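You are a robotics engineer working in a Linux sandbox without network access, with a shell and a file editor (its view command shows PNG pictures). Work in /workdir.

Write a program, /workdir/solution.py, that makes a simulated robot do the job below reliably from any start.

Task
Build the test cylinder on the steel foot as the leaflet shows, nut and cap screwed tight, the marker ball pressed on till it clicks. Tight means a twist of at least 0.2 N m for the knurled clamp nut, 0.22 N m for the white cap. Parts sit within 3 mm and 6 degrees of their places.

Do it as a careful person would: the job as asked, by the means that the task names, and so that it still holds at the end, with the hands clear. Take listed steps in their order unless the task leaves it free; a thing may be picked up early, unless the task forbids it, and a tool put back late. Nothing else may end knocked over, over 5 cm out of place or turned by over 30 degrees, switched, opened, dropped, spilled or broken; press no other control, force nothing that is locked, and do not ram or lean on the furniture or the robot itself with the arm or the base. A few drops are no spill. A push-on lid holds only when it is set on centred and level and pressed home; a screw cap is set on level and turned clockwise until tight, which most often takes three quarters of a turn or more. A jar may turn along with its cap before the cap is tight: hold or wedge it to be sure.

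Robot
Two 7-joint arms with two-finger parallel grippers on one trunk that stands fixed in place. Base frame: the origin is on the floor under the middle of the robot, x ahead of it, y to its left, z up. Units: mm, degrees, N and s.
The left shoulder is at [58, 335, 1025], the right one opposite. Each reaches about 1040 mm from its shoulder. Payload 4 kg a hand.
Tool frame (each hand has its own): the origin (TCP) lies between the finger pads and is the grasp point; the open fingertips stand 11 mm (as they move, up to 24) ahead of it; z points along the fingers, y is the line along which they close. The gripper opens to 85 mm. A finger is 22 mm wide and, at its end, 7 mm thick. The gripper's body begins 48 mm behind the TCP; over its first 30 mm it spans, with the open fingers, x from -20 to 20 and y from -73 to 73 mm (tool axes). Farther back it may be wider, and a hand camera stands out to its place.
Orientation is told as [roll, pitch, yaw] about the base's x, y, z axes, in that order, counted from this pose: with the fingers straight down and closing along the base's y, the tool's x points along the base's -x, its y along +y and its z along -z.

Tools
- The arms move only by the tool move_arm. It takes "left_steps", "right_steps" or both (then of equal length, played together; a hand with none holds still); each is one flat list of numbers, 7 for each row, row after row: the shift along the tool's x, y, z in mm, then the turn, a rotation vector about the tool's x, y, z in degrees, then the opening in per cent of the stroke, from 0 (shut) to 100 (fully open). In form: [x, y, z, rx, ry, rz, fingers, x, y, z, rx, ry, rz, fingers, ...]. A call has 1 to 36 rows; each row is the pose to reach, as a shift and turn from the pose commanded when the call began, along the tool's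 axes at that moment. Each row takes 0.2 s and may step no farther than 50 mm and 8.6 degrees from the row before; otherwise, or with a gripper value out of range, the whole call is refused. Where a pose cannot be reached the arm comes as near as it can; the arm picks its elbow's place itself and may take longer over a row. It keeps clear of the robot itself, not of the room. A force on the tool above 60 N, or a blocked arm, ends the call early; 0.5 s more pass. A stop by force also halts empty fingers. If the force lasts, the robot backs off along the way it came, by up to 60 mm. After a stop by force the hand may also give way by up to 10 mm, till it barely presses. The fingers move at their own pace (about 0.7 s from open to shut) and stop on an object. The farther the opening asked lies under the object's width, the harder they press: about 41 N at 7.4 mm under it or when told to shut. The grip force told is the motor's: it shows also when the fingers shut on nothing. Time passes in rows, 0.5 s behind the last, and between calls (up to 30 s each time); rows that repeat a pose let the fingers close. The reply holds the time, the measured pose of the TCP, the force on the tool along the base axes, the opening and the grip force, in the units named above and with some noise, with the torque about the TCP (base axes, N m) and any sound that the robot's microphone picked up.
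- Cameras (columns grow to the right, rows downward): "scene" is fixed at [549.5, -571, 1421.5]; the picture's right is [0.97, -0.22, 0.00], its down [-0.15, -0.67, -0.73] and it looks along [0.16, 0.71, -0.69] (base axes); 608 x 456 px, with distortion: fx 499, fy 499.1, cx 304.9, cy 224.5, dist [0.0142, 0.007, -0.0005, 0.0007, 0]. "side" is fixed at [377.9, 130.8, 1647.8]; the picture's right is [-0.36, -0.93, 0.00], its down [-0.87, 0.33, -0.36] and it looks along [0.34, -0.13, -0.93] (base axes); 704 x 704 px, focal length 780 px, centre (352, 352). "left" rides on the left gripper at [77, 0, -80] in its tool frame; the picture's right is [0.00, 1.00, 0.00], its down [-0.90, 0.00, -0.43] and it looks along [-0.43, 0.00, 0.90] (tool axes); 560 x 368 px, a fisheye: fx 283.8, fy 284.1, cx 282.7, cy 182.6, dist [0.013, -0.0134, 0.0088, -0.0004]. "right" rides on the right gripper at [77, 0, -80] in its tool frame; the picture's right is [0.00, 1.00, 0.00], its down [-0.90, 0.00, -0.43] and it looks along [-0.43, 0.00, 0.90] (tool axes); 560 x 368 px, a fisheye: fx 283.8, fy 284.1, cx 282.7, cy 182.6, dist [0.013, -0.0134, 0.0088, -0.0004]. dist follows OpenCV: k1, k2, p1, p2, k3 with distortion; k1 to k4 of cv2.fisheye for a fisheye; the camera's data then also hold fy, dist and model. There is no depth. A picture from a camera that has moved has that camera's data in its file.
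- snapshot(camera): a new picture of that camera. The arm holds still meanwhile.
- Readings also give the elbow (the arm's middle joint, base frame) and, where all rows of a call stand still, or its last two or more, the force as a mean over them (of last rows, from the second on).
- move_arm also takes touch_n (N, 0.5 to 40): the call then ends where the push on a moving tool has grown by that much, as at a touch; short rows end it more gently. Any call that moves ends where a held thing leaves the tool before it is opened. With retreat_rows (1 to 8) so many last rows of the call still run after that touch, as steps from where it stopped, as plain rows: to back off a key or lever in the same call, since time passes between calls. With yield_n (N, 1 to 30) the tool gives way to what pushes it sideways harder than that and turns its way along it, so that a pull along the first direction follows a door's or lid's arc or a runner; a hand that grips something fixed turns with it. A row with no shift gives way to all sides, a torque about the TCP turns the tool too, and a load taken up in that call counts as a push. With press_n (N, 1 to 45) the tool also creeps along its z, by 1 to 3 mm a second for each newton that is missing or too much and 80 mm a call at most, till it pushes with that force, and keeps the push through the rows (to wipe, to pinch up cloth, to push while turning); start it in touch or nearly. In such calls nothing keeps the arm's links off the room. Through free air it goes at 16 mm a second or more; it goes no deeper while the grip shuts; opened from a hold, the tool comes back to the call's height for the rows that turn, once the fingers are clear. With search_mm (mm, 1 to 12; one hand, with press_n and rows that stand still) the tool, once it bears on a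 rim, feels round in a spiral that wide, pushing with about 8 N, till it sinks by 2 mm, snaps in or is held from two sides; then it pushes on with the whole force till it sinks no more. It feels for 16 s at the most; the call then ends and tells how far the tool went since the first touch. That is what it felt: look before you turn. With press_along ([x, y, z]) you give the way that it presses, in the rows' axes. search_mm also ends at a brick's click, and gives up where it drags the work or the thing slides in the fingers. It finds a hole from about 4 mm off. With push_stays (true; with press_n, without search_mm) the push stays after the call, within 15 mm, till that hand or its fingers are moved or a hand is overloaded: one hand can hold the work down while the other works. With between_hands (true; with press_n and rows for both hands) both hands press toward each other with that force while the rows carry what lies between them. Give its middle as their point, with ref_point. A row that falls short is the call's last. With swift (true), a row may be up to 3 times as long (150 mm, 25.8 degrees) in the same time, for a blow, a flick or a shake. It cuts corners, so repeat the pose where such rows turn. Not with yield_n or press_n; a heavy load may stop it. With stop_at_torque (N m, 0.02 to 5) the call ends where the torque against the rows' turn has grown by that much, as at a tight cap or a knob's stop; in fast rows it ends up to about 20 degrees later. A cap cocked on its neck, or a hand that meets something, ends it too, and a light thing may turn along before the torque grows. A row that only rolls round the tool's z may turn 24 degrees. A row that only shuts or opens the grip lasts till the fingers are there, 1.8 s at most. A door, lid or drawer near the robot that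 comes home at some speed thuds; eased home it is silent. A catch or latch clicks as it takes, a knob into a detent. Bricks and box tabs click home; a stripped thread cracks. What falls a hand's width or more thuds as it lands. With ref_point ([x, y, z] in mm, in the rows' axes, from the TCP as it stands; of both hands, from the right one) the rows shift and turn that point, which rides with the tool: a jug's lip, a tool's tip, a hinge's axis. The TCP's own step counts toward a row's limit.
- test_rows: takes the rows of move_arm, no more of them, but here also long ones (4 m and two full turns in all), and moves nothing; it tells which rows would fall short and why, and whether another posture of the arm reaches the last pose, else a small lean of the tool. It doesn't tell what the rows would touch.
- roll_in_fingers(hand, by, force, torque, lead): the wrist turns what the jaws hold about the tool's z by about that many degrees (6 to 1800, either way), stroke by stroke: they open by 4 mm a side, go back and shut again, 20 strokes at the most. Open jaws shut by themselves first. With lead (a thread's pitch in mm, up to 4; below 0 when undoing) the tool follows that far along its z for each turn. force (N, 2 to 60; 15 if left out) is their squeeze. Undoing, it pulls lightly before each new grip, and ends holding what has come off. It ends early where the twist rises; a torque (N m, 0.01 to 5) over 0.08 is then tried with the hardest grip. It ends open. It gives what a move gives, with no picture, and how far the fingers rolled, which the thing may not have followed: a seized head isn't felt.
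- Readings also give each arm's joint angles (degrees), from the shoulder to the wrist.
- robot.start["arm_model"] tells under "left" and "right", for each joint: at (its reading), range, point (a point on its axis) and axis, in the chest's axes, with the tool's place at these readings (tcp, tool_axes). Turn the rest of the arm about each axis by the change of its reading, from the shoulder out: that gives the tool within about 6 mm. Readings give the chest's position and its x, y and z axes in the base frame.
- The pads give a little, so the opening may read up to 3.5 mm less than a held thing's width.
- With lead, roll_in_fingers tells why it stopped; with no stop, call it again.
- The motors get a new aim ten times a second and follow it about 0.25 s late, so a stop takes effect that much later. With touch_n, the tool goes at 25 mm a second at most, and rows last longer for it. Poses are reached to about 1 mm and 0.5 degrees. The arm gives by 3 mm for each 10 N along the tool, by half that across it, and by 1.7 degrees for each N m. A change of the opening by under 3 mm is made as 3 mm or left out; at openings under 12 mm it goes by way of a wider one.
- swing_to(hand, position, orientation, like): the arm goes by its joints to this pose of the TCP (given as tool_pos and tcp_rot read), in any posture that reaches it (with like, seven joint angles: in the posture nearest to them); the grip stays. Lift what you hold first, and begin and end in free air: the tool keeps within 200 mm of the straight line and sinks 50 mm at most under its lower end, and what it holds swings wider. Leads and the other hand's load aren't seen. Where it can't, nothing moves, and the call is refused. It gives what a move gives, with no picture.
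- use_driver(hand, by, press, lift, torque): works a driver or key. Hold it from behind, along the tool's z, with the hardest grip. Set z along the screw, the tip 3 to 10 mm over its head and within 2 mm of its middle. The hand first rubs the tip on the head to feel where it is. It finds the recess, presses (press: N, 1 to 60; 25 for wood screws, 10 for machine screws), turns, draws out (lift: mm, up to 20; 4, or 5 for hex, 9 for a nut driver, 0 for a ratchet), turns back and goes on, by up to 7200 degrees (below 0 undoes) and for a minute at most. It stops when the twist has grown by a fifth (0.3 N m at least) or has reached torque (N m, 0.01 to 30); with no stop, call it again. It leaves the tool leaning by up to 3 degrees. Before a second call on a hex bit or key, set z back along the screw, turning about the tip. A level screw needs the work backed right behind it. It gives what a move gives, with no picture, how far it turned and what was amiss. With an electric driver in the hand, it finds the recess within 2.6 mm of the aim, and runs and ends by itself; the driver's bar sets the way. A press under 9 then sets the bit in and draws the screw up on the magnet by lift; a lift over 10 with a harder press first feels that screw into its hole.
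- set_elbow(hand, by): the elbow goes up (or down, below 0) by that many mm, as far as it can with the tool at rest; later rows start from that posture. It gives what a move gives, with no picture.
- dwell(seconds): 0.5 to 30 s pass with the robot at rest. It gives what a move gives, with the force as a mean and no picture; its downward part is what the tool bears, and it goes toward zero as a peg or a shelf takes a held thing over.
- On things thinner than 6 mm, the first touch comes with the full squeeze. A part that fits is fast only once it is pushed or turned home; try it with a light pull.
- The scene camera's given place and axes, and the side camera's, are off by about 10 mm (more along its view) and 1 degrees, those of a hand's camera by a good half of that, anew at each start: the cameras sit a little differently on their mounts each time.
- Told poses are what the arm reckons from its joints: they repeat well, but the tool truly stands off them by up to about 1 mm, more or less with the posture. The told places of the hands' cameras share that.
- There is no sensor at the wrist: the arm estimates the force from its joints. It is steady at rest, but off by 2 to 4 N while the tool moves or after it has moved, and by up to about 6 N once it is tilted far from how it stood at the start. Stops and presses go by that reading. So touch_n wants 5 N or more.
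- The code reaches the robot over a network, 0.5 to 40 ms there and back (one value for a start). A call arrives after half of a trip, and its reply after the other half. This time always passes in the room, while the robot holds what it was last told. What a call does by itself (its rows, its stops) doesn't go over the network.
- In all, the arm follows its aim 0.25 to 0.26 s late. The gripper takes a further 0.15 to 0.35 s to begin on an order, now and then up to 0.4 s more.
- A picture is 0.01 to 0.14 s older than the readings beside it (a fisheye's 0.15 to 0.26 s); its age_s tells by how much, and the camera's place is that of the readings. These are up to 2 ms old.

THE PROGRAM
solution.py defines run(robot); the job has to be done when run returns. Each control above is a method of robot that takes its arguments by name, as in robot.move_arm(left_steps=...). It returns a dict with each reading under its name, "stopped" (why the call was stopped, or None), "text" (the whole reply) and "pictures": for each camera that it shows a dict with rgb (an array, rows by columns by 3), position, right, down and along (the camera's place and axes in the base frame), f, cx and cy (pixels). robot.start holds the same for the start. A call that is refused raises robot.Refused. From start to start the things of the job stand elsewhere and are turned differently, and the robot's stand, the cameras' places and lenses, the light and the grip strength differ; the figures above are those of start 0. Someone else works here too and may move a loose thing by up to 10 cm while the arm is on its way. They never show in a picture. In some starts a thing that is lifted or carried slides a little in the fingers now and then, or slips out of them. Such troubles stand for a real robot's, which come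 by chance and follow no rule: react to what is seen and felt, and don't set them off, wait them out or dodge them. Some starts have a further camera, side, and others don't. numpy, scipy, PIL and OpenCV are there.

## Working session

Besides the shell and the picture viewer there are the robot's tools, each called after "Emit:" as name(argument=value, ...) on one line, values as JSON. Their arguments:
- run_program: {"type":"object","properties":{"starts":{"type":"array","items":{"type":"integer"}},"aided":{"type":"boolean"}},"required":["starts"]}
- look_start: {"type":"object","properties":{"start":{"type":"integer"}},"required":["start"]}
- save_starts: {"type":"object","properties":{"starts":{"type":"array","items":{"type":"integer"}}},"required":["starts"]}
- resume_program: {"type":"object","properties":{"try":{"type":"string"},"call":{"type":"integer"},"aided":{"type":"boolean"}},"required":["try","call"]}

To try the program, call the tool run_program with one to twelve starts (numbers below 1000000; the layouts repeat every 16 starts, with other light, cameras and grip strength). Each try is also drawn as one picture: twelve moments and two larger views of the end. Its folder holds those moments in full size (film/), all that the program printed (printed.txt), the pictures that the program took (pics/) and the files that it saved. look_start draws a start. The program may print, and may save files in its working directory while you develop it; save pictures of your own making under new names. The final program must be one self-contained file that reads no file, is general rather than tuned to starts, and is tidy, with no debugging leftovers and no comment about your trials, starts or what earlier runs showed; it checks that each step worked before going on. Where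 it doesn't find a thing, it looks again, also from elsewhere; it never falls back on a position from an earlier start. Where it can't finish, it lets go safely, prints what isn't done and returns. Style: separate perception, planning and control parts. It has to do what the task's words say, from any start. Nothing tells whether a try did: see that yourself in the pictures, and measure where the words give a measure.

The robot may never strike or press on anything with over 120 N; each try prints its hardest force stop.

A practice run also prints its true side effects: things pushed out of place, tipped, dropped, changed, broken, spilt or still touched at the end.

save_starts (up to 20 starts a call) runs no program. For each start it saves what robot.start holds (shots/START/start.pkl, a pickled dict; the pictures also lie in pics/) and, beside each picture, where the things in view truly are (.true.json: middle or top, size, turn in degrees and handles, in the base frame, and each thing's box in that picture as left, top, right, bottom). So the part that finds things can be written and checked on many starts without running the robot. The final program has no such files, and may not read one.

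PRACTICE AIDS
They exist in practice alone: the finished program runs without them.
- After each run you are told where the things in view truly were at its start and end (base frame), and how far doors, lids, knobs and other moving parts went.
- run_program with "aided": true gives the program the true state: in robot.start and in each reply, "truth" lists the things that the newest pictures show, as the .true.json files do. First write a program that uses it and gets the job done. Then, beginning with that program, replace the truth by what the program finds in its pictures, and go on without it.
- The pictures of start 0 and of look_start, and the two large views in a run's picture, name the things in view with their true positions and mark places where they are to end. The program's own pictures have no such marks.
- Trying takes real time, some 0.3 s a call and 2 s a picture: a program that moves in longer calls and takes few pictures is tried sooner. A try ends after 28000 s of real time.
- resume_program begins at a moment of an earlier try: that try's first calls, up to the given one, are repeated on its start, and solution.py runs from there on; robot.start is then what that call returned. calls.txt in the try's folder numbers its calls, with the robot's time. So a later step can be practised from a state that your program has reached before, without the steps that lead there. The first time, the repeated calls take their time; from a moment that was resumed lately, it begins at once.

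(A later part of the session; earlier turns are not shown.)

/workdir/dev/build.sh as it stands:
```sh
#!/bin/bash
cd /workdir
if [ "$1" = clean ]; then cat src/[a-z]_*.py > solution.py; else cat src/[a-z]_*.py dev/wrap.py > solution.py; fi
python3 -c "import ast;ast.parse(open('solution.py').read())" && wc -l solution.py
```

```bash
cd /workdir; cat src/f_arms.py; sed -n 1,200p src/g_job.py
```

```text
# ======================================================================================
# Control
# ======================================================================================

class Trouble(Exception):
    """A step didn't work."""


class Slipped(Trouble):
    """The fingers lost what they held."""


class FellShort(Trouble):
    """An arm couldn't reach a pose."""


class Arm:
    """One arm: its readings, its moves and its camera."""

    def __init__(self, rig, side):
        self.rig, self.side = rig, side
        chest = Pose(np.array(rig.reply["chest position"]), np.transpose(rig.reply["chest axes"]))
        self.reach = Reach(side, chest.to_base(rig.reply["arm_model"][side]["point"][1]))
        self.mount = None           # the camera's pose in the tool frame, once it is calibrated
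        self.opening = FULL_OPENING
        self.held_width = None
        self.aim = self.pose        # rows count from the commanded pose, which no reading tells

    def read(self, name):
        return self.rig.reply[f"{self.side}_{name}"]

    @property
    def pose(self):
        axes = Rotation.from_euler("xyz", self.read("tcp_rot"), degrees=True).as_matrix() @ np.diag([-1.0, 1.0, -1.0])
        return Pose(np.array(self.read("tool_pos")), axes)

    @property
    def winding(self):
        """How far the wrist is wound clockwise from the middle of its range."""
        joints = self.read("joint angles")
        return SIDES[self.side] * (joints[6] + joints[4] * np.cos(np.radians(joints[5])))

    def is_twisted(self, limit):
        """Whether the upper arm leans back, or a joint that rolls a link stands beyond a limit."""
        joints = self.read("joint angles")
        return joints[1] < -25 or max(map(abs, joints[::2])) > limit

    def swing_toward(self, goal):
        """The change of heading that leads to a goal and leaves the wrist least wound."""
        direct = wrap(facing(goal.axes) - facing(self.aim.axes))
        by_shoulder = self.reach.bearing(goal.place) - self.reach.bearing(self.aim.place)
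        return min((direct, direct - 360, direct + 360),
                   key=lambda swing: abs(self.winding - swing + by_shoulder) + abs(swing) / 20)

    def row(self, pose):
        return [*self.aim.to_own(pose.place), *rotvec_of(self.aim.axes.T @ pose.axes), self.opening / 0.85]

    def is_at(self, goal, shift=4.0, angle=3.0):
        return (np.linalg.norm(self.pose.place - goal.place) < shift
                and np.linalg.norm(rotvec_of(self.pose.axes.T @ goal.axes)) < angle)

    def note_arrival(self, goal, touched):
        """Updates the estimate of the commanded pose after rows that led to `goal`."""
        way, miss = goal.place - self.aim.place, self.pose.place - goal.place
        if touched:
            self.aim = goal.shifted(unit(way) * (miss @ unit(way)))
        elif self.rig.reply["stopped"] or not self.is_at(goal):
            self.aim = self.pose
        else:
            trust = min(0.15 + np.linalg.norm(way) / 400, 0.7)
            self.aim = Pose(goal.place + trust * miss, goal.axes @ turn(0.3 * rotvec_of(goal.axes.T @ self.pose.axes)))

    def follow(self, poses, settle=0, touch=None):
        """Moves through poses that lie a row apart. Returns whether it ended at a touch."""
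        poses = list(poses) + [poses[-1]] * settle
        options = {"touch_n": touch} if touch else {}
        while poses:
            count = 1
            while count < min(len(poses), 36) and np.linalg.norm(self.row(poses[count])[3:6]) < 150:
                count += 1
            stopped = self.rig.move({self: [self.row(pose) for pose in poses[:count]]}, **options)
            touched = bool(touch and stopped and "as was asked" in stopped)
            self.note_arrival(poses[count - 1], touched)
            self.check_load(stopped and not touched)
            if touched:
                return True
            if stopped:
                raise Trouble(f"the {self.side} arm was stopped: {stopped}")
            if not self.is_at(poses[count - 1], 4.0 if "out of reach" in self.rig.reply["text"] else 25.0, 6.0):
                raise FellShort(f"the {self.side} arm fell short of a pose")
            poses = poses[count:]
        return False

    def check_load(self, wait):
        if self.held_width and wait:
            self.rig.move({self: [self.row(self.aim)] * 3})
        if self.held_width and self.read("width") < self.held_width - 5:
            self.held_width = None
            raise Slipped(f"the part slipped from the {self.side} hand")

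    def straight(self, goal, step=30.0, settle=0, touch=None):
        swing = wrap(facing(goal.axes) - facing(self.aim.axes))
        return self.follow(between(self.aim, goal, swing, step), settle, touch)

    def rise(self, by):
        self.straight(self.aim.shifted(by * UP))

    def feel_down(self, goal, force=7.0):
        """Goes slowly to a pose below. Returns whether it met something on the way."""
        return self.straight(goal, 5.0 if force < 10 else 3.0, touch=force)

    def shove(self, by):
        """Shifts the commanded pose, which the hand need not follow as it bears on something."""
        goal = self.aim.shifted(by)
        stopped = self.rig.move({self: [self.row(goal)]})
        self.aim = self.pose if stopped else goal
        self.check_load(stopped)

    def bear_down(self, depths, forces):
        """Pushes down, steering against the arm's sideways give, till it clicks or the force is the most allowed
        at that depth. Then it takes the load off. Returns whether it clicked."""
        start, unloaded = self.pose.place, self.read("force")[2]
        for _ in range(30):
            self.shove((start - self.pose.place) * (1, 1, 0) - 2.0 * UP)
            allowed = np.interp(start[2] - self.pose.place[2], depths, forces)
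            if "snap" in self.rig.reply["text"] or self.read("force")[2] - unloaded > allowed:
                break
        heard = self.rig.reply["text"]
        self.shove(self.pose.place - self.aim.place)
        return "snap" in heard + self.rig.reply["text"]

    def grip(self, opening):
        self.opening, self.held_width = opening, None
        self.rig.move({self: [self.row(self.aim)]})

    def roll(self, angle, sink=0.0, step=24.0):
        """Turns the hand clockwise about its own axis while it sinks along it."""
        count = int(abs(angle) / step) + 1
        shares = np.arange(1, count + 1) / count
        stopped = self.rig.move({self: [[0, 0, sink * s, 0, 0, angle * s, self.opening / 0.85] for s in shares]})
        goal = self.aim.times(Pose(sink * UP, turn(angle * UP)))
        self.aim = goal if not stopped and self.is_at(goal, 6.0, 8.0) else self.pose
        if stopped and "left the tool" not in stopped:      # fingers that slip round a part report that, too
            raise Trouble(f"the {self.side} arm was stopped: {stopped}")

    def twist(self, torque, pitch):
        """Screws on, for one turn at most, till the wrist feels this torque. Returns whether it did."""
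        self.rig.reply = self.rig.robot.roll_in_fingers(hand=self.side, by=360, torque=torque, lead=pitch)
        self.aim, self.opening = self.pose, self.read("width")
        return "rose to the torque" in (self.rig.reply["stopped"] or "")

    def unwind(self):
        """Takes the arm, high over the table, into the posture that leaves the wrist the most room."""
        goal = self.aim
        sign = SIDES[self.side]
        like = [-sign * self.reach.bearing(goal.place), 40, 0, 90, 0, 20, 0]
        angles = Rotation.from_matrix(goal.axes @ np.diag([-1.0, 1.0, -1.0])).as_euler("xyz", degrees=True)
        try:
            self.rig.reply = self.rig.robot.swing_to(hand=self.side, position=goal.place.tolist(),
                                                     orientation=angles.tolist(), like=like)
        except self.rig.robot.Refused:
            return
        self.aim = self.pose
        self.check_load(False)

    def picture(self):
        return self.rig.robot.snapshot(camera=self.side)["pictures"][self.side]

    def look(self):
        return View(self.picture(), self.side, self.pose, self.read("width"), self.mount)


class Rig:
    """The robot with its two arms and its latest readings."""

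    def __init__(self, robot):
        self.robot, self.reply = robot, robot.start
        self.arms = {side: Arm(self, side) for side in SIDES}

    def other(self, arm):
        return next(other for other in self.arms.values() if other is not arm)

    def move(self, rows, **options):
        """Plays each arm's rows. Returns why the call was stopped, or None."""
        steps = {f"{arm.side}_steps": [round(float(x), 3) for row in own for x in row] for arm, own in rows.items()}
        self.reply = self.robot.move_arm(**steps, **options)
        return self.reply["stopped"]

    def move_both(self, goals):
        """Moves both hands straight to their goals at once, and lets them come to rest."""
        ways = {arm: between(arm.aim, goal, arm.swing_toward(goal), 45.0) for arm, goal in goals.items()}
        count = max(map(len, ways.values())) + 1
        stopped = self.move({arm: [arm.row(pose) for pose in way + way[-1:] * (count - len(way))]
                             for arm, way in ways.items()})
        for arm, goal in goals.items():
            arm.note_arrival(goal, False)
        if stopped:
            raise Trouble(f"the arms were stopped: {stopped}")


# ---------- the job ----------

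# The hands' poses for the first look round, for the left hand: x, y, height over the table, heading, tilt.
SURVEY = ((660, 240, 220, 0, 10), (610, 320, 200, -10, 45), (640, 130, 200, -30, 45), (720, 170, 240, 0, 45))
# Sideways shifts to try where a part catches on an edge, as seen from the hand: how far, and which way.
NUDGES = [(0.5, 180)] + [(radius, way) for radius in (1.2, 2.2) for way in (180, 120, 240, 0, 60, 300)]
# How hard the ball may be pushed, by how deep it has gone: gently till the stud is in its socket.
BALL_PUSH = (4.0, 6.0, 13.0, 15.0), (17.0, 32.0, 32.0, 0.0)
STROKE = 275.0      # the wrist's longest stroke


class Builder:
    def __init__(self, robot):
        self.rig, self.world = Rig(robot), World()
        self.reaches = [arm.reach for arm in self.rig.arms.values()]
        self.arm = None         # the arm at work; the other one waits at its station
        self.hold = None        # the carried part's pose in the tool frame
        self.holder = None      # the arm that holds the foot
        self.done = []

    def build(self):
        self.survey()
        for part in self.world.parts[1:]:
            self.persist(part)
            self.done.append(part)

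    def persist(self, part):
        """Does a part's step; after a trouble it lets go and takes the step up again."""
        for _ in range(8):
            try:
                self.let_go()
                if part not in self.world.built:
                    self.mount(part)
                if part.kind.thread:
                    self.tighten(part)
                return
            except Trouble as trouble:
                print(f"{part.kind.name}: {trouble}")
        raise Trouble(f"the {part.kind.name} can't be fitted")

    # ----- getting about -----

    def use(self, arm):
        """Makes this the arm at work, after the other one has left the table."""
        if self.arm is not arm and self.arm is not None:
            self.park(self.arm)
        self.arm = arm
        return arm

    def park(self, arm):
        self.travel(arm, arm.reach.station(), settle=0)
        if arm.is_twisted(100):
            arm.unwind()

    def travel(self, arm, goal, opening=None, settle=1):
        """Takes the hand, clear of all things, to a pose in free air; if need be by way of a fresh posture."""
        points = self.outline_of(arm, opening or 0)
        arm.opening = opening or arm.opening

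        def go(to, rest):
            arm.follow(plan_way(Obstacles(self.world), arm.reach, points, arm.aim, to, arm.swing_toward(to)), rest)

        with suppress(FellShort):
            go(goal, settle)
            if arm.is_at(goal) and not arm.is_twisted(160):
                return
        with suppress(FellShort):
            go(arm.reach.aloft(arm.aim.place), 0)
        if arm.pose.place[2] > self.world.table + 330:
            arm.unwind()
        go(goal, settle)

    def carry(self, goal):
        """Takes the carried part to a pose, low over the table for as long as that is clear."""
        arm, points = self.arm, self.outline_of(self.arm)
        corner = low_corner(Obstacles(self.world), arm.reach, points, arm.aim, goal, arm.swing_toward(goal))
        if corner:
            self.travel(arm, corner, settle=0)
        self.travel(arm, goal, settle=2)

    def outline_of(self, arm, opening=0):
        """Points on a hand and on what it carries, in the tool frame."""
        points = hand_points(round(max(arm.read("width"), opening)))
        carried = self.world.carried
        return np.vstack([points, bounding_points(carried.kind.shape, self.hold)]) if carried else points

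    def observe(self, arm):
        """Takes a picture and updates what is known, including how a carried part sits in the fingers."""
        view = arm.look()
        if self.world.carried:
            self.hold = hold_in(view, self.world.carried.kind, self.hold) or self.hold
        self.world.observe(view, self.in_hand(arm))
        return view

    def in_hand(self, arm):
        return [(self.world.carried.kind.shape, arm.pose.times(self.hold))] if self.world.carried else []

    # ----- finding -----

    def survey(self):
        """Both hands look round; the pictures give the parts, the table and the cameras' mounts."""
        arms, views = list(self.rig.arms.values()), []

        def look_from(poses):
            self.rig.move_both(dict(zip(arms, poses)))
            views.extend(arm.look() for arm in arms)

        def mirrored(arm, x, y, height, heading, tilt):
            sign = SIDES[arm.side]
            return Pose(np.array([x, sign * y, NOMINAL_TABLE + height]), lean(sign * heading, tilt))

        def turned_in(arm, share):
            heading = facing(arm.aim.axes) + share * arm.swing_toward(mirrored(arm, *SURVEY[0]))
            return mirrored(arm, 600, 240, 220, SIDES[arm.side] * heading, 0)

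        for share in (0.0, 0.5):
            look_from([turned_in(arm, share) for arm in arms])
        for pose in SURVEY:
            look_from([mirrored(arm, *pose) for arm in arms])
        self.rig.move_both({arm: arm.reach.station() for arm in arms})
        for side, mount in self.world.survey(views).items():
            self.rig.arms[side].mount = mount
        self.map_table(views)
        for part in self.world.lost():
            views += self.search(part)
            self.map_table(views)

    def map_table(self, views):
        found = [part for part in self.world.parts if part.pose is not None]
        self.world.map = TableMap(views, self.world.table, found)

    def search(self, part):
        """Looks from place after place till a lost part is found. Returns the views that it took."""
        views, part.sought = [], part.pose is None
        for place in search_places(self.world, part.place):
            if part.pose is not None:
                break
            arms = [self.arm] if self.world.carried else self.rig.arms.values()
            looks = [(arm, *plan_look(self.world, arm.reach, place)) for arm in arms]
            choice = best_of((worth + 15 * (arm is self.arm), (arm, tool)) for arm, worth, tool in looks)
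            if choice:
                arm = self.use(choice[0])
                self.travel(arm, choice[1], None if self.world.carried else FULL_OPENING)
                views.append(self.observe(arm))
        return views

    def locate(self, part):
        self.search(part)
        if part.pose is None:
            part.fell = True
            raise Trouble(f"the {part.kind.name} is nowhere to be seen")

    # ----- picking -----

    def grasp_on(self, part):
        return plan_grasp(self.world, self.reaches, part, self.arm and self.arm.side)

    def make_room(self, plan, crowded):
        """Sets aside the loose part without which `plan` finds a way to the crowded part, or else pushes."""
        world, hindering = self.world, []
        for part in world.loose():
            if part.pose is not None and part is not crowded and np.linalg.norm(part.place - crowded.place) < 250:
                with part.supposed_at(None):
                    hindering += [part] if plan() else []
        movable = next(filter(self.grasp_on, hindering), None)
        if movable:
            self.pick(movable)
            self.set_down(movable.place + 100 * unit(movable.place - crowded.place))
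        elif not any(self.push(part, plan) for part in [crowded] + hindering if part is not world.foot):
            crowded.pose = None
            raise Trouble(f"no hand can get at the {crowded.kind.name}")

    def push(self, part, purpose):
        """Pushes a part aside with the shut fingers. Returns False if there is no way to."""
        plan = plan_push(self.world, self.reaches, part, purpose)
        if plan:
            side, start, end = plan
            arm = self.use(self.rig.arms[side])
            self.travel(arm, start.shifted(HOVER * UP), 70.0)
            if self.is_as_known(arm, part, 6.0):
                arm.grip(0.0)
                arm.straight(start.shifted(55 * UP), 25.0)
                if not arm.feel_down(start, 8.0):
                    arm.straight(end, 5.0, touch=10.0)
                    arm.straight(arm.aim.shifted(8 * unit(start.place - end.place)))
                arm.rise(HOVER)
                part.pose, part.fell = None, True
        return bool(plan)

    def is_as_known(self, arm, part, within):
        """Looks, and tells whether the part is still where it was and all else is accounted for."""
        before, lost = part.pose, set(self.world.lost())
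        if self.observe(arm) is not part.seen_in:
            part.pose = None
            return False
        return (lost >= set(self.world.lost()) and np.linalg.norm(part.pose.place - before.place) < within
                and angle_between(part.pose.axes[:, 2], before.axes[:, 2]) < 15)

    def approach(self, part):
        """Brings a hand down to just over its grasp on a part, looking as it goes. Returns that grasp."""
```

```bash
cd /workdir; sed -n 200,510p src/g_job.py
```

```text
        """Brings a hand down to just over its grasp on a part, looking as it goes. Returns that grasp."""
        is_stance_sure = not part.fell
        for _ in range(8):
            self.locate(part)
            self.locate(self.world.foot)
            for other in self.world.lost():
                if not other.sought:
                    self.search(other)
            if part.pose is None:
                continue
            grasp = self.grasp_on(part)
            if grasp is None:
                self.make_room(lambda: self.grasp_on(part), part)
                continue
            arm = self.use(self.rig.arms[grasp.side])
            self.travel(arm, part.pose.times(grasp.grip).shifted(HOVER * UP), grasp.opening)
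            if not is_stance_sure:
                part.pose, is_stance_sure = None, True
                self.observe(arm)
                continue
            if not self.is_as_known(arm, part, 8.0):
                continue
            tool = part.pose.times(grasp.grip)
            if Obstacles(self.world, but=part).gap(tool.to_base(hand_points(grasp.opening))) < 1:
                continue
            arm.straight(tool.shifted(36 * UP), 25.0, settle=1)
            if self.is_as_known(arm, part, 5.0):
                return grasp
            arm.rise(HOVER - 36)
        raise Trouble("it doesn't stay where it was seen")

    def pick(self, part):
        grasp = self.approach(part)
        arm, tool = self.arm, part.pose.times(grasp.grip)
        if arm.feel_down(tool, 8.0):
            short = arm.pose.place[2] - tool.place[2]
            arm.rise(1.5 if short < 4 else HOVER - short)
            if short >= 4:
                raise Trouble("the fingers met something on their way down")
        arm.grip(0.0)
        if not -3.5 < arm.read("width") - part.kind.width < 1.5:
            arm.grip(grasp.opening)
            arm.rise(HOVER)
            raise Trouble("the fingers didn't shut on it")
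        pose = tool.times(grasp.hold)
        hold = arm.pose.inverse().times(pose)
        self.hold = hold.shifted(-middle(part.kind, hold) * (0, 1, 0))
        arm.held_width, self.world.carried, part.pose = part.kind.width, part, None
        on_assembly = np.linalg.norm(pose.place[:2] - self.world.foot.place[:2]) < 10
        arm.rise(self.world.top() + 20 - pose.place[2] if on_assembly else 60.0)
        return grasp

    def release(self):
        """Opens the fingers on a part that stands on something."""
        part, arm = self.world.carried, self.arm
        pose = arm.pose.times(self.hold)
        arm.grip(part.kind.width + 16)
        self.world.carried = None
        return pose

    def set_down(self, near):
        """Lays the carried part on a bare spot of the table."""
        part, arm = self.world.carried, self.arm
        tool = plan_set_down(self.world, self.reaches, arm.reach, self.hold, near)
        if tool is None:
            raise Trouble("there is no room to set it down")
        self.travel(arm, tool.shifted(45 * UP))
        arm.feel_down(tool.shifted(-14 * UP))
        part.set(settled(part.kind, self.release(), self.world.table))
        part.fell = True
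        arm.rise(HOVER)

    # ----- setting on -----

    def mount(self, part):
        """Fetches a part and sets it on the assembly."""
        world = self.world
        try:
            for _ in range(3):
                if self.pick(part).delivers:
                    break
                self.set_down(world.foot.place)
            else:
                raise Trouble("no arm can bring it to the foot")
            heading = self.line_up(part)
            if part.kind is BALL:
                self.press(heading)
            else:
                self.lower(part, heading)
            self.release()
        except Slipped:
            if self.note_fall() is not part or np.linalg.norm(part.place[:2] - world.foot.place[:2]) > 15:
                raise
            self.arm.grip(part.kind.width + 16)
        self.clear_assembly(self.arm)
        self.inspect(part, part.rest)

    def note_fall(self):
        """Records that the carried part has fallen from where the hand is, and returns that part."""
        part, self.world.carried = self.world.carried, None
        part.place, part.fell = middle(part.kind, self.arm.pose.times(self.hold)), True
        return part

    def line_up(self, part):
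        """Brings the carried part onto the assembly's axis, just over its top. Returns the hand's heading."""
        world, arm = self.world, self.arm
        for _ in range(4):
            self.locate(world.foot)
            worth, heading = plan_delivery(world, arm.reach, part, self.hold)
            if not np.isfinite(worth):
                raise Trouble("the hand can't get to the foot with it")
            planned = self.hold.axes[:, 2]
            self.carry(viewpoint(world, heading, part.kind, self.hold))
            if self.is_as_known(arm, world.foot, 10.0) and angle_between(planned, self.hold.axes[:, 2]) < 10:
                break
        else:
            raise Trouble("the foot doesn't stay where it was seen")
        above = world.assembly().height
        arm.straight(carrying(self.hold, world.on_foot(above + 20).place, heading), 25.0)
        arm.straight(carrying(self.hold, world.on_foot(above + 8).place, heading), 6.0, settle=1)
        view = arm.look()
        self.hold = hold_in(view, part.kind, self.hold) or self.hold
        if part.kind is SLEEVE:
            world.sight_past(view, self.in_hand(arm))
        return heading

    def lower(self, part, heading):
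        """Lowers the carried part till it is home. Where it catches, it lifts and tries a little to the side."""
        arm, home = self.arm, self.world.on_foot(part.rest).place
        for nudge in (radius * level(heading + way) for radius, way in NUDGES):
            height = arm.aim.times(self.hold).place[2] - home[2]
            arm.straight(carrying(self.hold, home + nudge + height * UP, heading))
            if not arm.feel_down(carrying(self.hold, home + nudge - 15 * UP, heading)):
                raise Trouble("it met nothing where it should have come to rest")
            if arm.pose.times(self.hold).place[2] - home[2] < (2.5 if part.kind is CAP else 5.0):
                return
            arm.rise(5.0)
        raise Trouble("it doesn't go on")

    def press(self, heading):
        """Presses the ball on till it clicks. Where it bears on the stud's top, it tries a little to the side."""
        arm, stud = self.arm, self.world.on_foot(self.world.assembly().height).place
        for radius, way in NUDGES[:1] + NUDGES[-6:]:
            start = carrying(self.hold, stud + UP + radius * level(heading + way), heading)
            arm.straight(start, 4.0, settle=1)
            if arm.bear_down(*BALL_PUSH):
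                return
            depth = start.place[2] - arm.pose.place[2]
            if depth > 12:
                raise Trouble("it slid off the stud")
            arm.rise(depth + 1)
        raise Trouble("it doesn't click")

    def clear_assembly(self, arm):
        """Raises a hand till it and its load are over the assembly's top."""
        top = self.world.top() if self.world.carried else max(self.world.top(), self.world.table + 175)
        by = top + 12 - arm.pose.to_base(self.outline_of(arm))[:, 2].min()
        if by > 0:
            arm.rise(by)

    def inspect(self, part, height):
        """Looks at the assembly, if need be from more sides, and raises unless the part sits on it at this height."""
        world, arm, pose, tried = self.world, self.arm, None, []
        world.built[part] = height
        for _ in range(3):
            self.locate(world.foot)
            tool = plan_inspection(world, self.use(arm).reach, facing(arm.aim.axes), tried)
            if tool:
                tried.append(facing(tool.axes))
                self.travel(arm, tool, max(arm.opening, 50.0))
                view = self.observe(arm)
                pose = (world.foot.pose and world.find_on_foot(view, part)) or pose
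                if pose and abs(pose.place[2] - world.table - height) < 4:
                    return
        if pose and height < part.rest:
            world.built[part] = min(pose.place[2] - world.table, part.rest)
            raise Trouble("it isn't screwed home")
        del world.built[part]
        part.pose, part.place, part.fell = pose, world.foot.place, pose is None
        raise Trouble("it sits too high" if pose else "it isn't on the assembly")

    # ----- screwing -----

    def tighten(self, part):
        """Screws the nut or the cap down with one hand while the other holds the foot."""
        world = self.world
        self.locate(world.foot)
        turner = max(self.rig.arms.values(), key=lambda arm: arm.reach.margin(screwing_pose(world, part, arm.reach)))
        self.hold_foot(self.rig.other(turner))
        self.arm = turner
        self.straddle(part)
        self.screw(part)
        self.let_go()
        self.inspect(part, part.seat)

    def hold_foot(self, arm):
        world = self.world
        for _ in range(4):
            self.locate(world.foot)
            tool = plan_holding(world, arm.reach)
            if tool is None:
                self.make_room(lambda: plan_holding(world, arm.reach), world.foot)
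                continue
            grip, back = world.foot.pose.inverse().times(tool), -level(facing(tool.axes))
            self.travel(self.use(arm), tool.shifted((world.assembly().height + 20) * UP + 36 * back), HOLDER_OPENING)
            if self.is_as_known(arm, world.foot, 8.0):
                break
        else:
            raise Trouble("the foot doesn't stay where it was seen")
        tool = world.foot.pose.times(grip)
        self.holder = arm
        arm.straight(tool.shifted(120 * UP + 16 * back), 25.0)
        arm.straight(tool.shifted(40 * UP + 16 * back), 20.0)
        arm.straight(tool.shifted(30 * UP), 10.0)
        if arm.feel_down(tool, 8.0):
            if arm.pose.place[2] - tool.place[2] > 5:
                raise Trouble("the fingers met something on their way down")
            arm.rise(1.5)
        arm.grip(0.0)
        if abs(arm.read("width") - FOOT.width) > 3:
            raise Trouble("the hand didn't get hold of the foot")

    def straddle(self, part):
        """Brings the open fingers down on either side of the nut or the cap."""
        world, arm = self.world, self.arm
        tool = screwing_pose(world, part, arm.reach)
        above = tool.shifted(50 * UP)
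        if arm.reach.margin(above) < 5:
            above = Pose(above.place, lean(facing(tool.axes), 8))
        self.travel(arm, above, max(part.kind.width + 16, 55.0), settle=2)
        if not self.is_as_known(arm, world.foot, 6.0):
            raise Trouble("the foot isn't where it was")
        tool = screwing_pose(world, part, arm.reach)
        arm.opening = part.kind.width + 10
        arm.straight(tool.shifted(20 * UP), 10.0)
        if arm.feel_down(tool, 8.0) and arm.pose.place[2] - tool.place[2] > 3:
            raise Trouble("the fingers met something on their way down")

    def screw(self, part):
        """Runs it down the thread in long strokes, turns till the wrist feels the twist, and then a little more."""
        arm, thread = self.arm, part.kind.thread
        self.stroke(part, 360 * (self.world.built[part] - part.seat) / thread.pitch - 60, 24.0)
        if not any(arm.twist(thread.twist, thread.pitch) for _ in range(3)):
            self.stroke(part, thread.overrun[0], 8.0)
            if not arm.twist(thread.twist, thread.pitch):
                raise Trouble("it doesn't get tight")
        self.world.built[part] = part.seat
        self.stroke(part, np.interp(self.holder.read("gripper_force"), (25, 40), thread.overrun), 8.0)
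        arm.roll(-arm.winding)

    def stroke(self, part, total, step):
        """Turns the part by this angle, in as many strokes as that takes."""
        arm, built = self.arm, self.world.built
        count = int(np.ceil(total / STROKE))
        for _ in range(count):
            arm.roll(-total / count / 2 - arm.winding)
            arm.grip(0.0)
            if abs(arm.read("width") - part.kind.width) > 3:
                raise Trouble("it isn't between the fingers")
            sink = min(part.kind.thread.pitch * total / count / 360, built[part] - part.seat)
            arm.roll(total / count, sink, step)
            built[part] -= sink
            arm.grip(part.kind.width + 9)

    # ----- ending -----

    def let_go(self):
        """Leaves both hands empty and over the work, and all things standing safely."""
        if self.holder:
            if self.arm is not self.holder:
                self.arm.grip(min(self.arm.read("width") + 9, FULL_OPENING))
                self.clear_assembly(self.arm)
            arm = self.use(self.holder)
            arm.grip(HOLDER_OPENING)
            self.holder = None
            arm.straight(arm.aim.shifted(30 * UP - 16 * level(facing(arm.aim.axes))), 15.0)
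            self.clear_assembly(arm)
        elif self.world.carried:
            try:
                if self.arm.held_width is None:
                    raise Slipped
                self.clear_assembly(self.arm)
                self.set_down(self.world.carried.place)
            except Slipped:
                self.note_fall()

    def finish(self):
        self.let_go()
        if self.arm:
            self.park(self.arm)


def run(robot):
    builder = Builder(robot)
    try:
        builder.build()
    except (Trouble, robot.Refused) as trouble:
        print(f"Stopped: {trouble}")
    try:
        builder.finish()
    except (Trouble, robot.Refused) as trouble:
        print(f"The hands couldn't be taken clear: {trouble}")
    left = [part.kind.name for part in builder.world.parts[1:] if part not in builder.done]
    print("Not done: " + ", ".join(left) if left else "The test cylinder is built.")
```

```bash
cd /workdir; cat dev/tw.py; python3 dev/tw.py '024_start18'; python3 dev/tw.py '024_start17'; ls runs | tail -12; ls runs/024_start18
```

```text
import sys,glob,pickle
for d in sorted(glob.glob('/workdir/runs/'+sys.argv[1])):
    print(d); last=None
    for f in sorted(glob.glob(d+'/look*.pkl')):
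        L=pickle.load(open(f,'rb')); T={t['name']:t for t in L['truth'] or []}
        if 'steel foot' not in T: continue
        o=[]
        for n in ('knurled clamp nut','white cap'):
            if n in T and abs(T[n]['centre'][0]-T['steel foot']['centre'][0])<4 and abs(T[n]['centre'][1]-T['steel foot']['centre'][1])<4:
                o.append((n.split()[-1],T[n]['centre'][2],round((T['steel foot']['yaw']-T[n]['yaw'])%360)))
        if o and o!=last: print('  ',f[-7:-4],'foot',T['steel foot']['yaw'],o)
        last=o
/workdir/runs/024_start18
   154 foot 11.0 [('nut', 908.0, 144)]
   160 foot 11.0 [('nut', 880.0, 144)]
   194 foot 11.0 [('nut', 880.0, 145)]
   258 foot 12.0 [('nut', 872.0, 183)]
   296 foot 12.0 [('nut', 872.0, 183), ('cap', 917.0, 147)]
   302 foot 12.0 [('nut', 872.0, 183), ('cap', 905.0, 147)]
   355 foot 13.0 [('nut', 872.0, 183), ('cap', 902.0, 187)]
/workdir/runs/024_start17
   160 foot -101.0 [('nut', 909.0, 29)]
   166 foot -101.0 [('nut', 880.0, 29)]
   224 foot -101.0 [('nut', 872.0, 59)]
   255 foot -101.0 [('nut', 872.0, 59), ('cap', 917.0, 205)]
   261 foot -102.0 [('nut', 872.0, 58), ('cap', 905.0, 204)]
   310 foot -102.0 [('nut', 872.0, 58), ('cap', 902.0, 246)]
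   345 foot -101.0 [('nut', 872.0, 59), ('cap', 902.0, 247)]
020_start0
021_start3
022_start3
023_start3
024_start17
024_start18
024_start21
024_start22
024_start23
024_start24
024_start25
024_start27
calls.txt
film
film.png
log.txt
look002.pkl
look003.pkl
look005.pkl
look006.pkl
look008.pkl
look009.pkl
look011.pkl
look012.pkl
look014.pkl
look015.pkl
look017.pkl
look018.pkl
look021.pkl
look023.pkl
look029.pkl
look032.pkl
look038.pkl
look040.pkl
look042.pkl
look048.pkl
look051.pkl
look057.pkl
look059.pkl
look061.pkl
look067.pkl
look070.pkl
look076.pkl
look078.pkl
look080.pkl
look085.pkl
look088.pkl
look094.pkl
look096.pkl
look098.pkl
look101.pkl
look103.pkl
look105.pkl
look110.pkl
look113.pkl
look122.pkl
look124.pkl
look126.pkl
look132.pkl
look135.pkl
look141.pkl
look143.pkl
look145.pkl
look151.pkl
look154.pkl
look160.pkl
look162.pkl
look164.pkl
look173.pkl
look175.pkl
look177.pkl
look187.pkl
look194.pkl
look258.pkl
look261.pkl
look263.pkl
look269.pkl
look272.pkl
look278.pkl
look280.pkl
look282.pkl
look284.pkl
look293.pkl
look296.pkl
look302.pkl
look308.pkl
look315.pkl
look355.pkl
look358.pkl
look360.pkl
look366.pkl
look369.pkl
look385.pkl
pics
printed.txt
solution.py
state019_1.pkl
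state038_2.pkl
state057_3.pkl
state076_4.pkl
state094_5.pkl
state122_6.pkl
state141_7.pkl
state258_8.pkl
state278_9.pkl
state355_10.pkl
```

```bash
cd /workdir; dev/build.sh clean; python3 -m pyflakes solution.py 2>&1 | head; grep -n -i "truth\|open(\|pickle\|imwrite\|print(" solution.py; awk 'length>120' solution.py | wc -l; cp solution.py /tmp/solution_clean_a.py
```

```text
1994 solution.py
python3.13: No module named pyflakes
1529:                print(f"{part.kind.name}: {trouble}")
1988:        print(f"Stopped: {trouble}")
1992:        print(f"The hands couldn't be taken clear: {trouble}")
1994:    print("Not done: " + ", ".join(left) if left else "The test cylinder is built.")
0
```

```bash
cd /workdir; python3 dev/tw.py '024*' | awk '/runs/ {print} /nut/ {print}' | cut -c1-90; for d in runs/024*; do echo $d; grep -n -i "roll_in\|rose to" $d/log.txt | cut -c1-260 | head -8; done
```

```text
/workdir/runs/024_start17
   160 foot -101.0 [('nut', 909.0, 29)]
   166 foot -101.0 [('nut', 880.0, 29)]
   224 foot -101.0 [('nut', 872.0, 59)]
   255 foot -101.0 [('nut', 872.0, 59), ('cap', 917.0, 205)]
   261 foot -102.0 [('nut', 872.0, 58), ('cap', 905.0, 204)]
   310 foot -102.0 [('nut', 872.0, 58), ('cap', 902.0, 246)]
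   345 foot -101.0 [('nut', 872.0, 59), ('cap', 902.0, 247)]
/workdir/runs/024_start18
   154 foot 11.0 [('nut', 908.0, 144)]
   160 foot 11.0 [('nut', 880.0, 144)]
   194 foot 11.0 [('nut', 880.0, 145)]
   258 foot 12.0 [('nut', 872.0, 183)]
   296 foot 12.0 [('nut', 872.0, 183), ('cap', 917.0, 147)]
   302 foot 12.0 [('nut', 872.0, 183), ('cap', 905.0, 147)]
   355 foot 13.0 [('nut', 872.0, 183), ('cap', 902.0, 187)]
/workdir/runs/024_start21
   143 foot 101.0 [('nut', 908.0, 132)]
   149 foot 101.0 [('nut', 880.0, 131)]
   158 foot 102.0 [('nut', 880.0, 132)]
   214 foot 102.0 [('nut', 872.0, 159)]
   259 foot 102.0 [('nut', 872.0, 159), ('cap', 916.0, 54)]
   265 foot 102.0 [('nut', 872.0, 159), ('cap', 905.0, 54)]
   316 foot 102.0 [('nut', 872.0, 159), ('cap', 902.0, 102)]
/workdir/runs/024_start22
   148 foot 30.0 [('nut', 908.0, 57)]
   154 foot 30.0 [('nut', 880.0, 57)]
   163 foot 31.0 [('nut', 880.0, 58)]
   215 foot 30.0 [('nut', 872.0, 102)]
   246 foot 30.0 [('nut', 872.0, 102), ('cap', 917.0, 184)]
   252 foot 30.0 [('nut', 872.0, 102), ('cap', 905.0, 184)]
   301 foot 29.0 [('nut', 872.0, 102), ('cap', 902.0, 223)]
/workdir/runs/024_start23
   145 foot -98.0 [('nut', 908.0, 70)]
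   151 foot -98.0 [('nut', 880.0, 70)]
   209 foot -99.0 [('nut', 872.0, 114)]
   241 foot -99.0 [('nut', 872.0, 114), ('cap', 917.0, 115)]
   247 foot -99.0 [('nut', 872.0, 114), ('cap', 905.0, 115)]
   296 foot -99.0 [('nut', 872.0, 115), ('cap', 902.0, 156)]
/workdir/runs/024_start24
   155 foot 175.0 [('nut', 908.0, 64)]
   161 foot 175.0 [('nut', 880.0, 64)]
   218 foot 174.0 [('nut', 872.0, 94)]
   250 foot 174.0 [('nut', 872.0, 94), ('cap', 917.0, 174)]
   256 foot 174.0 [('nut', 872.0, 94), ('cap', 905.0, 174)]
   305 foot 174.0 [('nut', 872.0, 93), ('cap', 902.0, 215)]
/workdir/runs/024_start25
   142 foot 56.0 [('nut', 909.0, 222)]
   148 foot 56.0 [('nut', 880.0, 222)]
   158 foot 56.0 [('nut', 880.0, 223)]
   206 foot 57.0 [('nut', 872.0, 251)]
   238 foot 57.0 [('nut', 872.0, 251), ('cap', 917.0, 19)]
   244 foot 57.0 [('nut', 872.0, 251), ('cap', 905.0, 19)]
   293 foot 58.0 [('nut', 872.0, 251), ('cap', 902.0, 82)]
   334 foot 58.0 [('nut', 872.0, 251), ('cap', 902.0, 83)]
/workdir/runs/024_start27
   144 foot -97.0 [('nut', 908.0, 317)]
   150 foot -98.0 [('nut', 880.0, 317)]
   224 foot -95.0 [('nut', 872.0, 345)]
   259 foot -95.0 [('nut', 872.0, 345), ('cap', 917.0, 44)]
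   265 foot -95.0 [('nut', 872.0, 344), ('cap', 905.0, 44)]
   314 foot -93.0 [('nut', 872.0, 344), ('cap', 902.0, 94)]
runs/024_start17
394:  #211 t=347.7 roll_in_fingers{'hand': 'left', 'by': 360, 'torque': 0.21, 'lead': 1.25} | l n0 [] p[649.4,69.2,894.8] r[-0.5,-0.4,114.0] F[-0.6,-1.0,0.9] T[0.13,0.1,-0.01] w38.4 g0.0 q[ 14  56 -28  49  24  79  30] | r n0 [] p[644.6,66.3,763.2] r[-0.4,62.1,
545:  #297 t=527.6 roll_in_fingers{'hand': 'left', 'by': 360, 'torque': 0.3, 'lead': 0.8} | l n0 [] p[649.7,70.6,918.4] r[-0.2,0.2,179.8] F[-2.1,0.9,0.4] T[-0.25,-0.11,0.13] w64.7 g0.2 q[ 18  54 -15  47  13  81 -30] | r n0 [] p[643.2,67.0,762.9] r[0.0,61.9,-14
runs/024_start18
434:  #229 t=400.5 roll_in_fingers{'hand': 'left', 'by': 360, 'torque': 0.21, 'lead': 1.25} | l n0 [] p[675.2,435.8,894.1] r[-0.3,0.3,133.0] F[0.1,0.3,0.1] T[-0.07,-0.1,-0.07] w38.8 g0.2 q[-23  54 -33  56  27  76  42] | r n0 [] p[670.1,429.8,762.7] r[0.0,62.1,
620:  #342 t=678.5 roll_in_fingers{'hand': 'left', 'by': 360, 'torque': 0.3, 'lead': 0.8} | l n0 [] p[675.2,435.8,917.4] r[-0.3,-0.2,158.4] F[-0.3,0.5,0.4] T[-0.12,-0.17,0.12] w64.8 g0.0 q[-23  53 -35  53  28  80  17] | r n0 [] p[670.9,429.2,761.7] r[0.1,62.1,
runs/024_start21
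363:  #193 t=323.6 roll_in_fingers{'hand': 'left', 'by': 360, 'torque': 0.21, 'lead': 1.25} | l n0 [] p[685.7,59.6,894.7] r[-0.3,0.2,119.6] F[1.5,-0.9,1.9] T[0.04,0.23,-0.11] w38.5 g0.1 q[ 17  62 -25  34  22  86  30] | r n0 [] p[679.3,55.8,762.9] r[0.0,62.2,-1
562:  #303 t=578.3 roll_in_fingers{'hand': 'left', 'by': 360, 'torque': 0.3, 'lead': 0.8} | l n0 [] p[685.7,59.0,916.4] r[-0.3,0.0,-178.1] F[1.1,-1.1,0.7] T[0.09,0.14,-0.07] w64.4 g0.1 q[ 21  62 -11  29  10  90 -28] | r n0 [] p[679.1,55.7,762.4] r[-0.3,62.1,-1
runs/024_start22
370:  #198 t=317.0 roll_in_fingers{'hand': 'right', 'by': 360, 'torque': 0.21, 'lead': 1.25} | l n0 [] p[581.0,-41.9,762.7] r[0.1,62.0,144.7] F[-0.9,-1.1,2.0] T[0.29,0.16,0.0] w51.7 g38.2 q[ 24  64 -15 118  -3 -63  15] | r n0 [] p[587.1,-46.5,894.0] r[-0.3,0.1
525:  #288 t=497.0 roll_in_fingers{'hand': 'right', 'by': 360, 'torque': 0.3, 'lead': 0.8} | l n0 [] p[580.2,-41.7,762.4] r[-0.1,62.1,144.4] F[0.2,-1.0,1.0] T[0.35,0.14,0.0] w51.7 g37.3 q[ 27  63 -11 119  -2 -64  11] | r n0 [] p[586.0,-46.0,918.3] r[0.2,0.1,16
runs/024_start23
371:  #196 t=335.0 roll_in_fingers{'hand': 'left', 'by': 360, 'torque': 0.21, 'lead': 1.25} | l n0 [] p[667.9,198.7,894.2] r[-0.2,0.0,126.4] F[0.5,0.2,-1.5] T[-0.14,-0.11,0.1] w37.5 g0.0 q[  1  53 -28  57  23  75  29] | r n0 [] p[662.8,193.8,762.6] r[-0.3,62.2
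524:  #283 t=511.9 roll_in_fingers{'hand': 'left', 'by': 360, 'torque': 0.3, 'lead': 0.8} | l n0 [] p[668.5,197.9,917.8] r[0.1,-0.2,133.3] F[0.0,-1.5,-2.3] T[0.17,0.28,0.33] w64.0 g0.1 q[ -1  54 -36  53  29  80  20] | r n0 [] p[662.7,193.5,762.0] r[0.0,62.0,-1
runs/024_start24
383:  #205 t=329.9 roll_in_fingers{'hand': 'right', 'by': 360, 'torque': 0.21, 'lead': 1.25} | l n0 [] p[593.1,-87.2,761.9] r[0.2,62.0,141.9] F[2.4,0.4,0.1] T[0.23,0.22,-0.15] w50.8 g42.6 q[ 66  71  40 113  10 -60 -44] | r n0 [] p[598.1,-91.9,894.0] r[0.4,-0.1
536:  #292 t=508.6 roll_in_fingers{'hand': 'right', 'by': 360, 'torque': 0.3, 'lead': 0.8} | l n0 [] p[591.4,-87.3,762.3] r[0.1,62.1,141.9] F[1.6,-0.8,2.4] T[0.25,0.25,0.22] w51.5 g42.4 q[  14   70  -35  111  173   59 -143] | r n0 [] p[597.6,-92.5,917.5] r[0.1
runs/024_start25
361:  #193 t=335.7 roll_in_fingers{'hand': 'left', 'by': 360, 'torque': 0.21, 'lead': 1.25} | l n0 [] p[590.9,247.8,894.4] r[0.1,0.0,115.8] F[-1.5,-1.1,0.1] T[0.13,-0.06,-0.07] w38.4 g0.1 q[-12  44 -38  79  28  66  34] | r n0 [] p[586.2,240.7,762.8] r[0.4,62.1
514:  #280 t=508.3 roll_in_fingers{'hand': 'left', 'by': 360, 'torque': 0.3, 'lead': 0.8} | l n0 [] p[592.4,246.4,917.2] r[-0.1,-0.4,169.1] F[-2.0,0.3,-0.5] T[-0.06,-0.18,-0.11] w64.4 g0.0 q[ -5  40 -25  77  17  67 -11] | r n0 [] p[586.6,239.7,762.1] r[0.1,61.
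runs/024_start27
368:  #195 t=352.6 roll_in_fingers{'hand': 'right', 'by': 360, 'torque': 0.21, 'lead': 1.25} | l n0 [] p[717.4,-129.4,762.0] r[0.0,62.1,144.7] F[0.1,2.1,-0.5] T[-0.46,0.07,0.26] w51.2 g22.4 q[ 25  69 -16  86  -6 -36  20] | r n0 [] p[723.6,-132.4,893.5] r[0.0,-
544:  #301 t=616.8 roll_in_fingers{'hand': 'right', 'by': 360, 'torque': 0.3, 'lead': 0.8} | l n0 [] p[715.5,-127.6,761.9] r[0.0,62.0,144.7] F[0.5,1.0,0.2] T[-0.24,0.33,0.19] w51.5 g23.3 q[ 16  73 -32  86 -12 -38  40] | r n0 [] p[723.2,-132.1,916.6] r[-0.1,0.1
```

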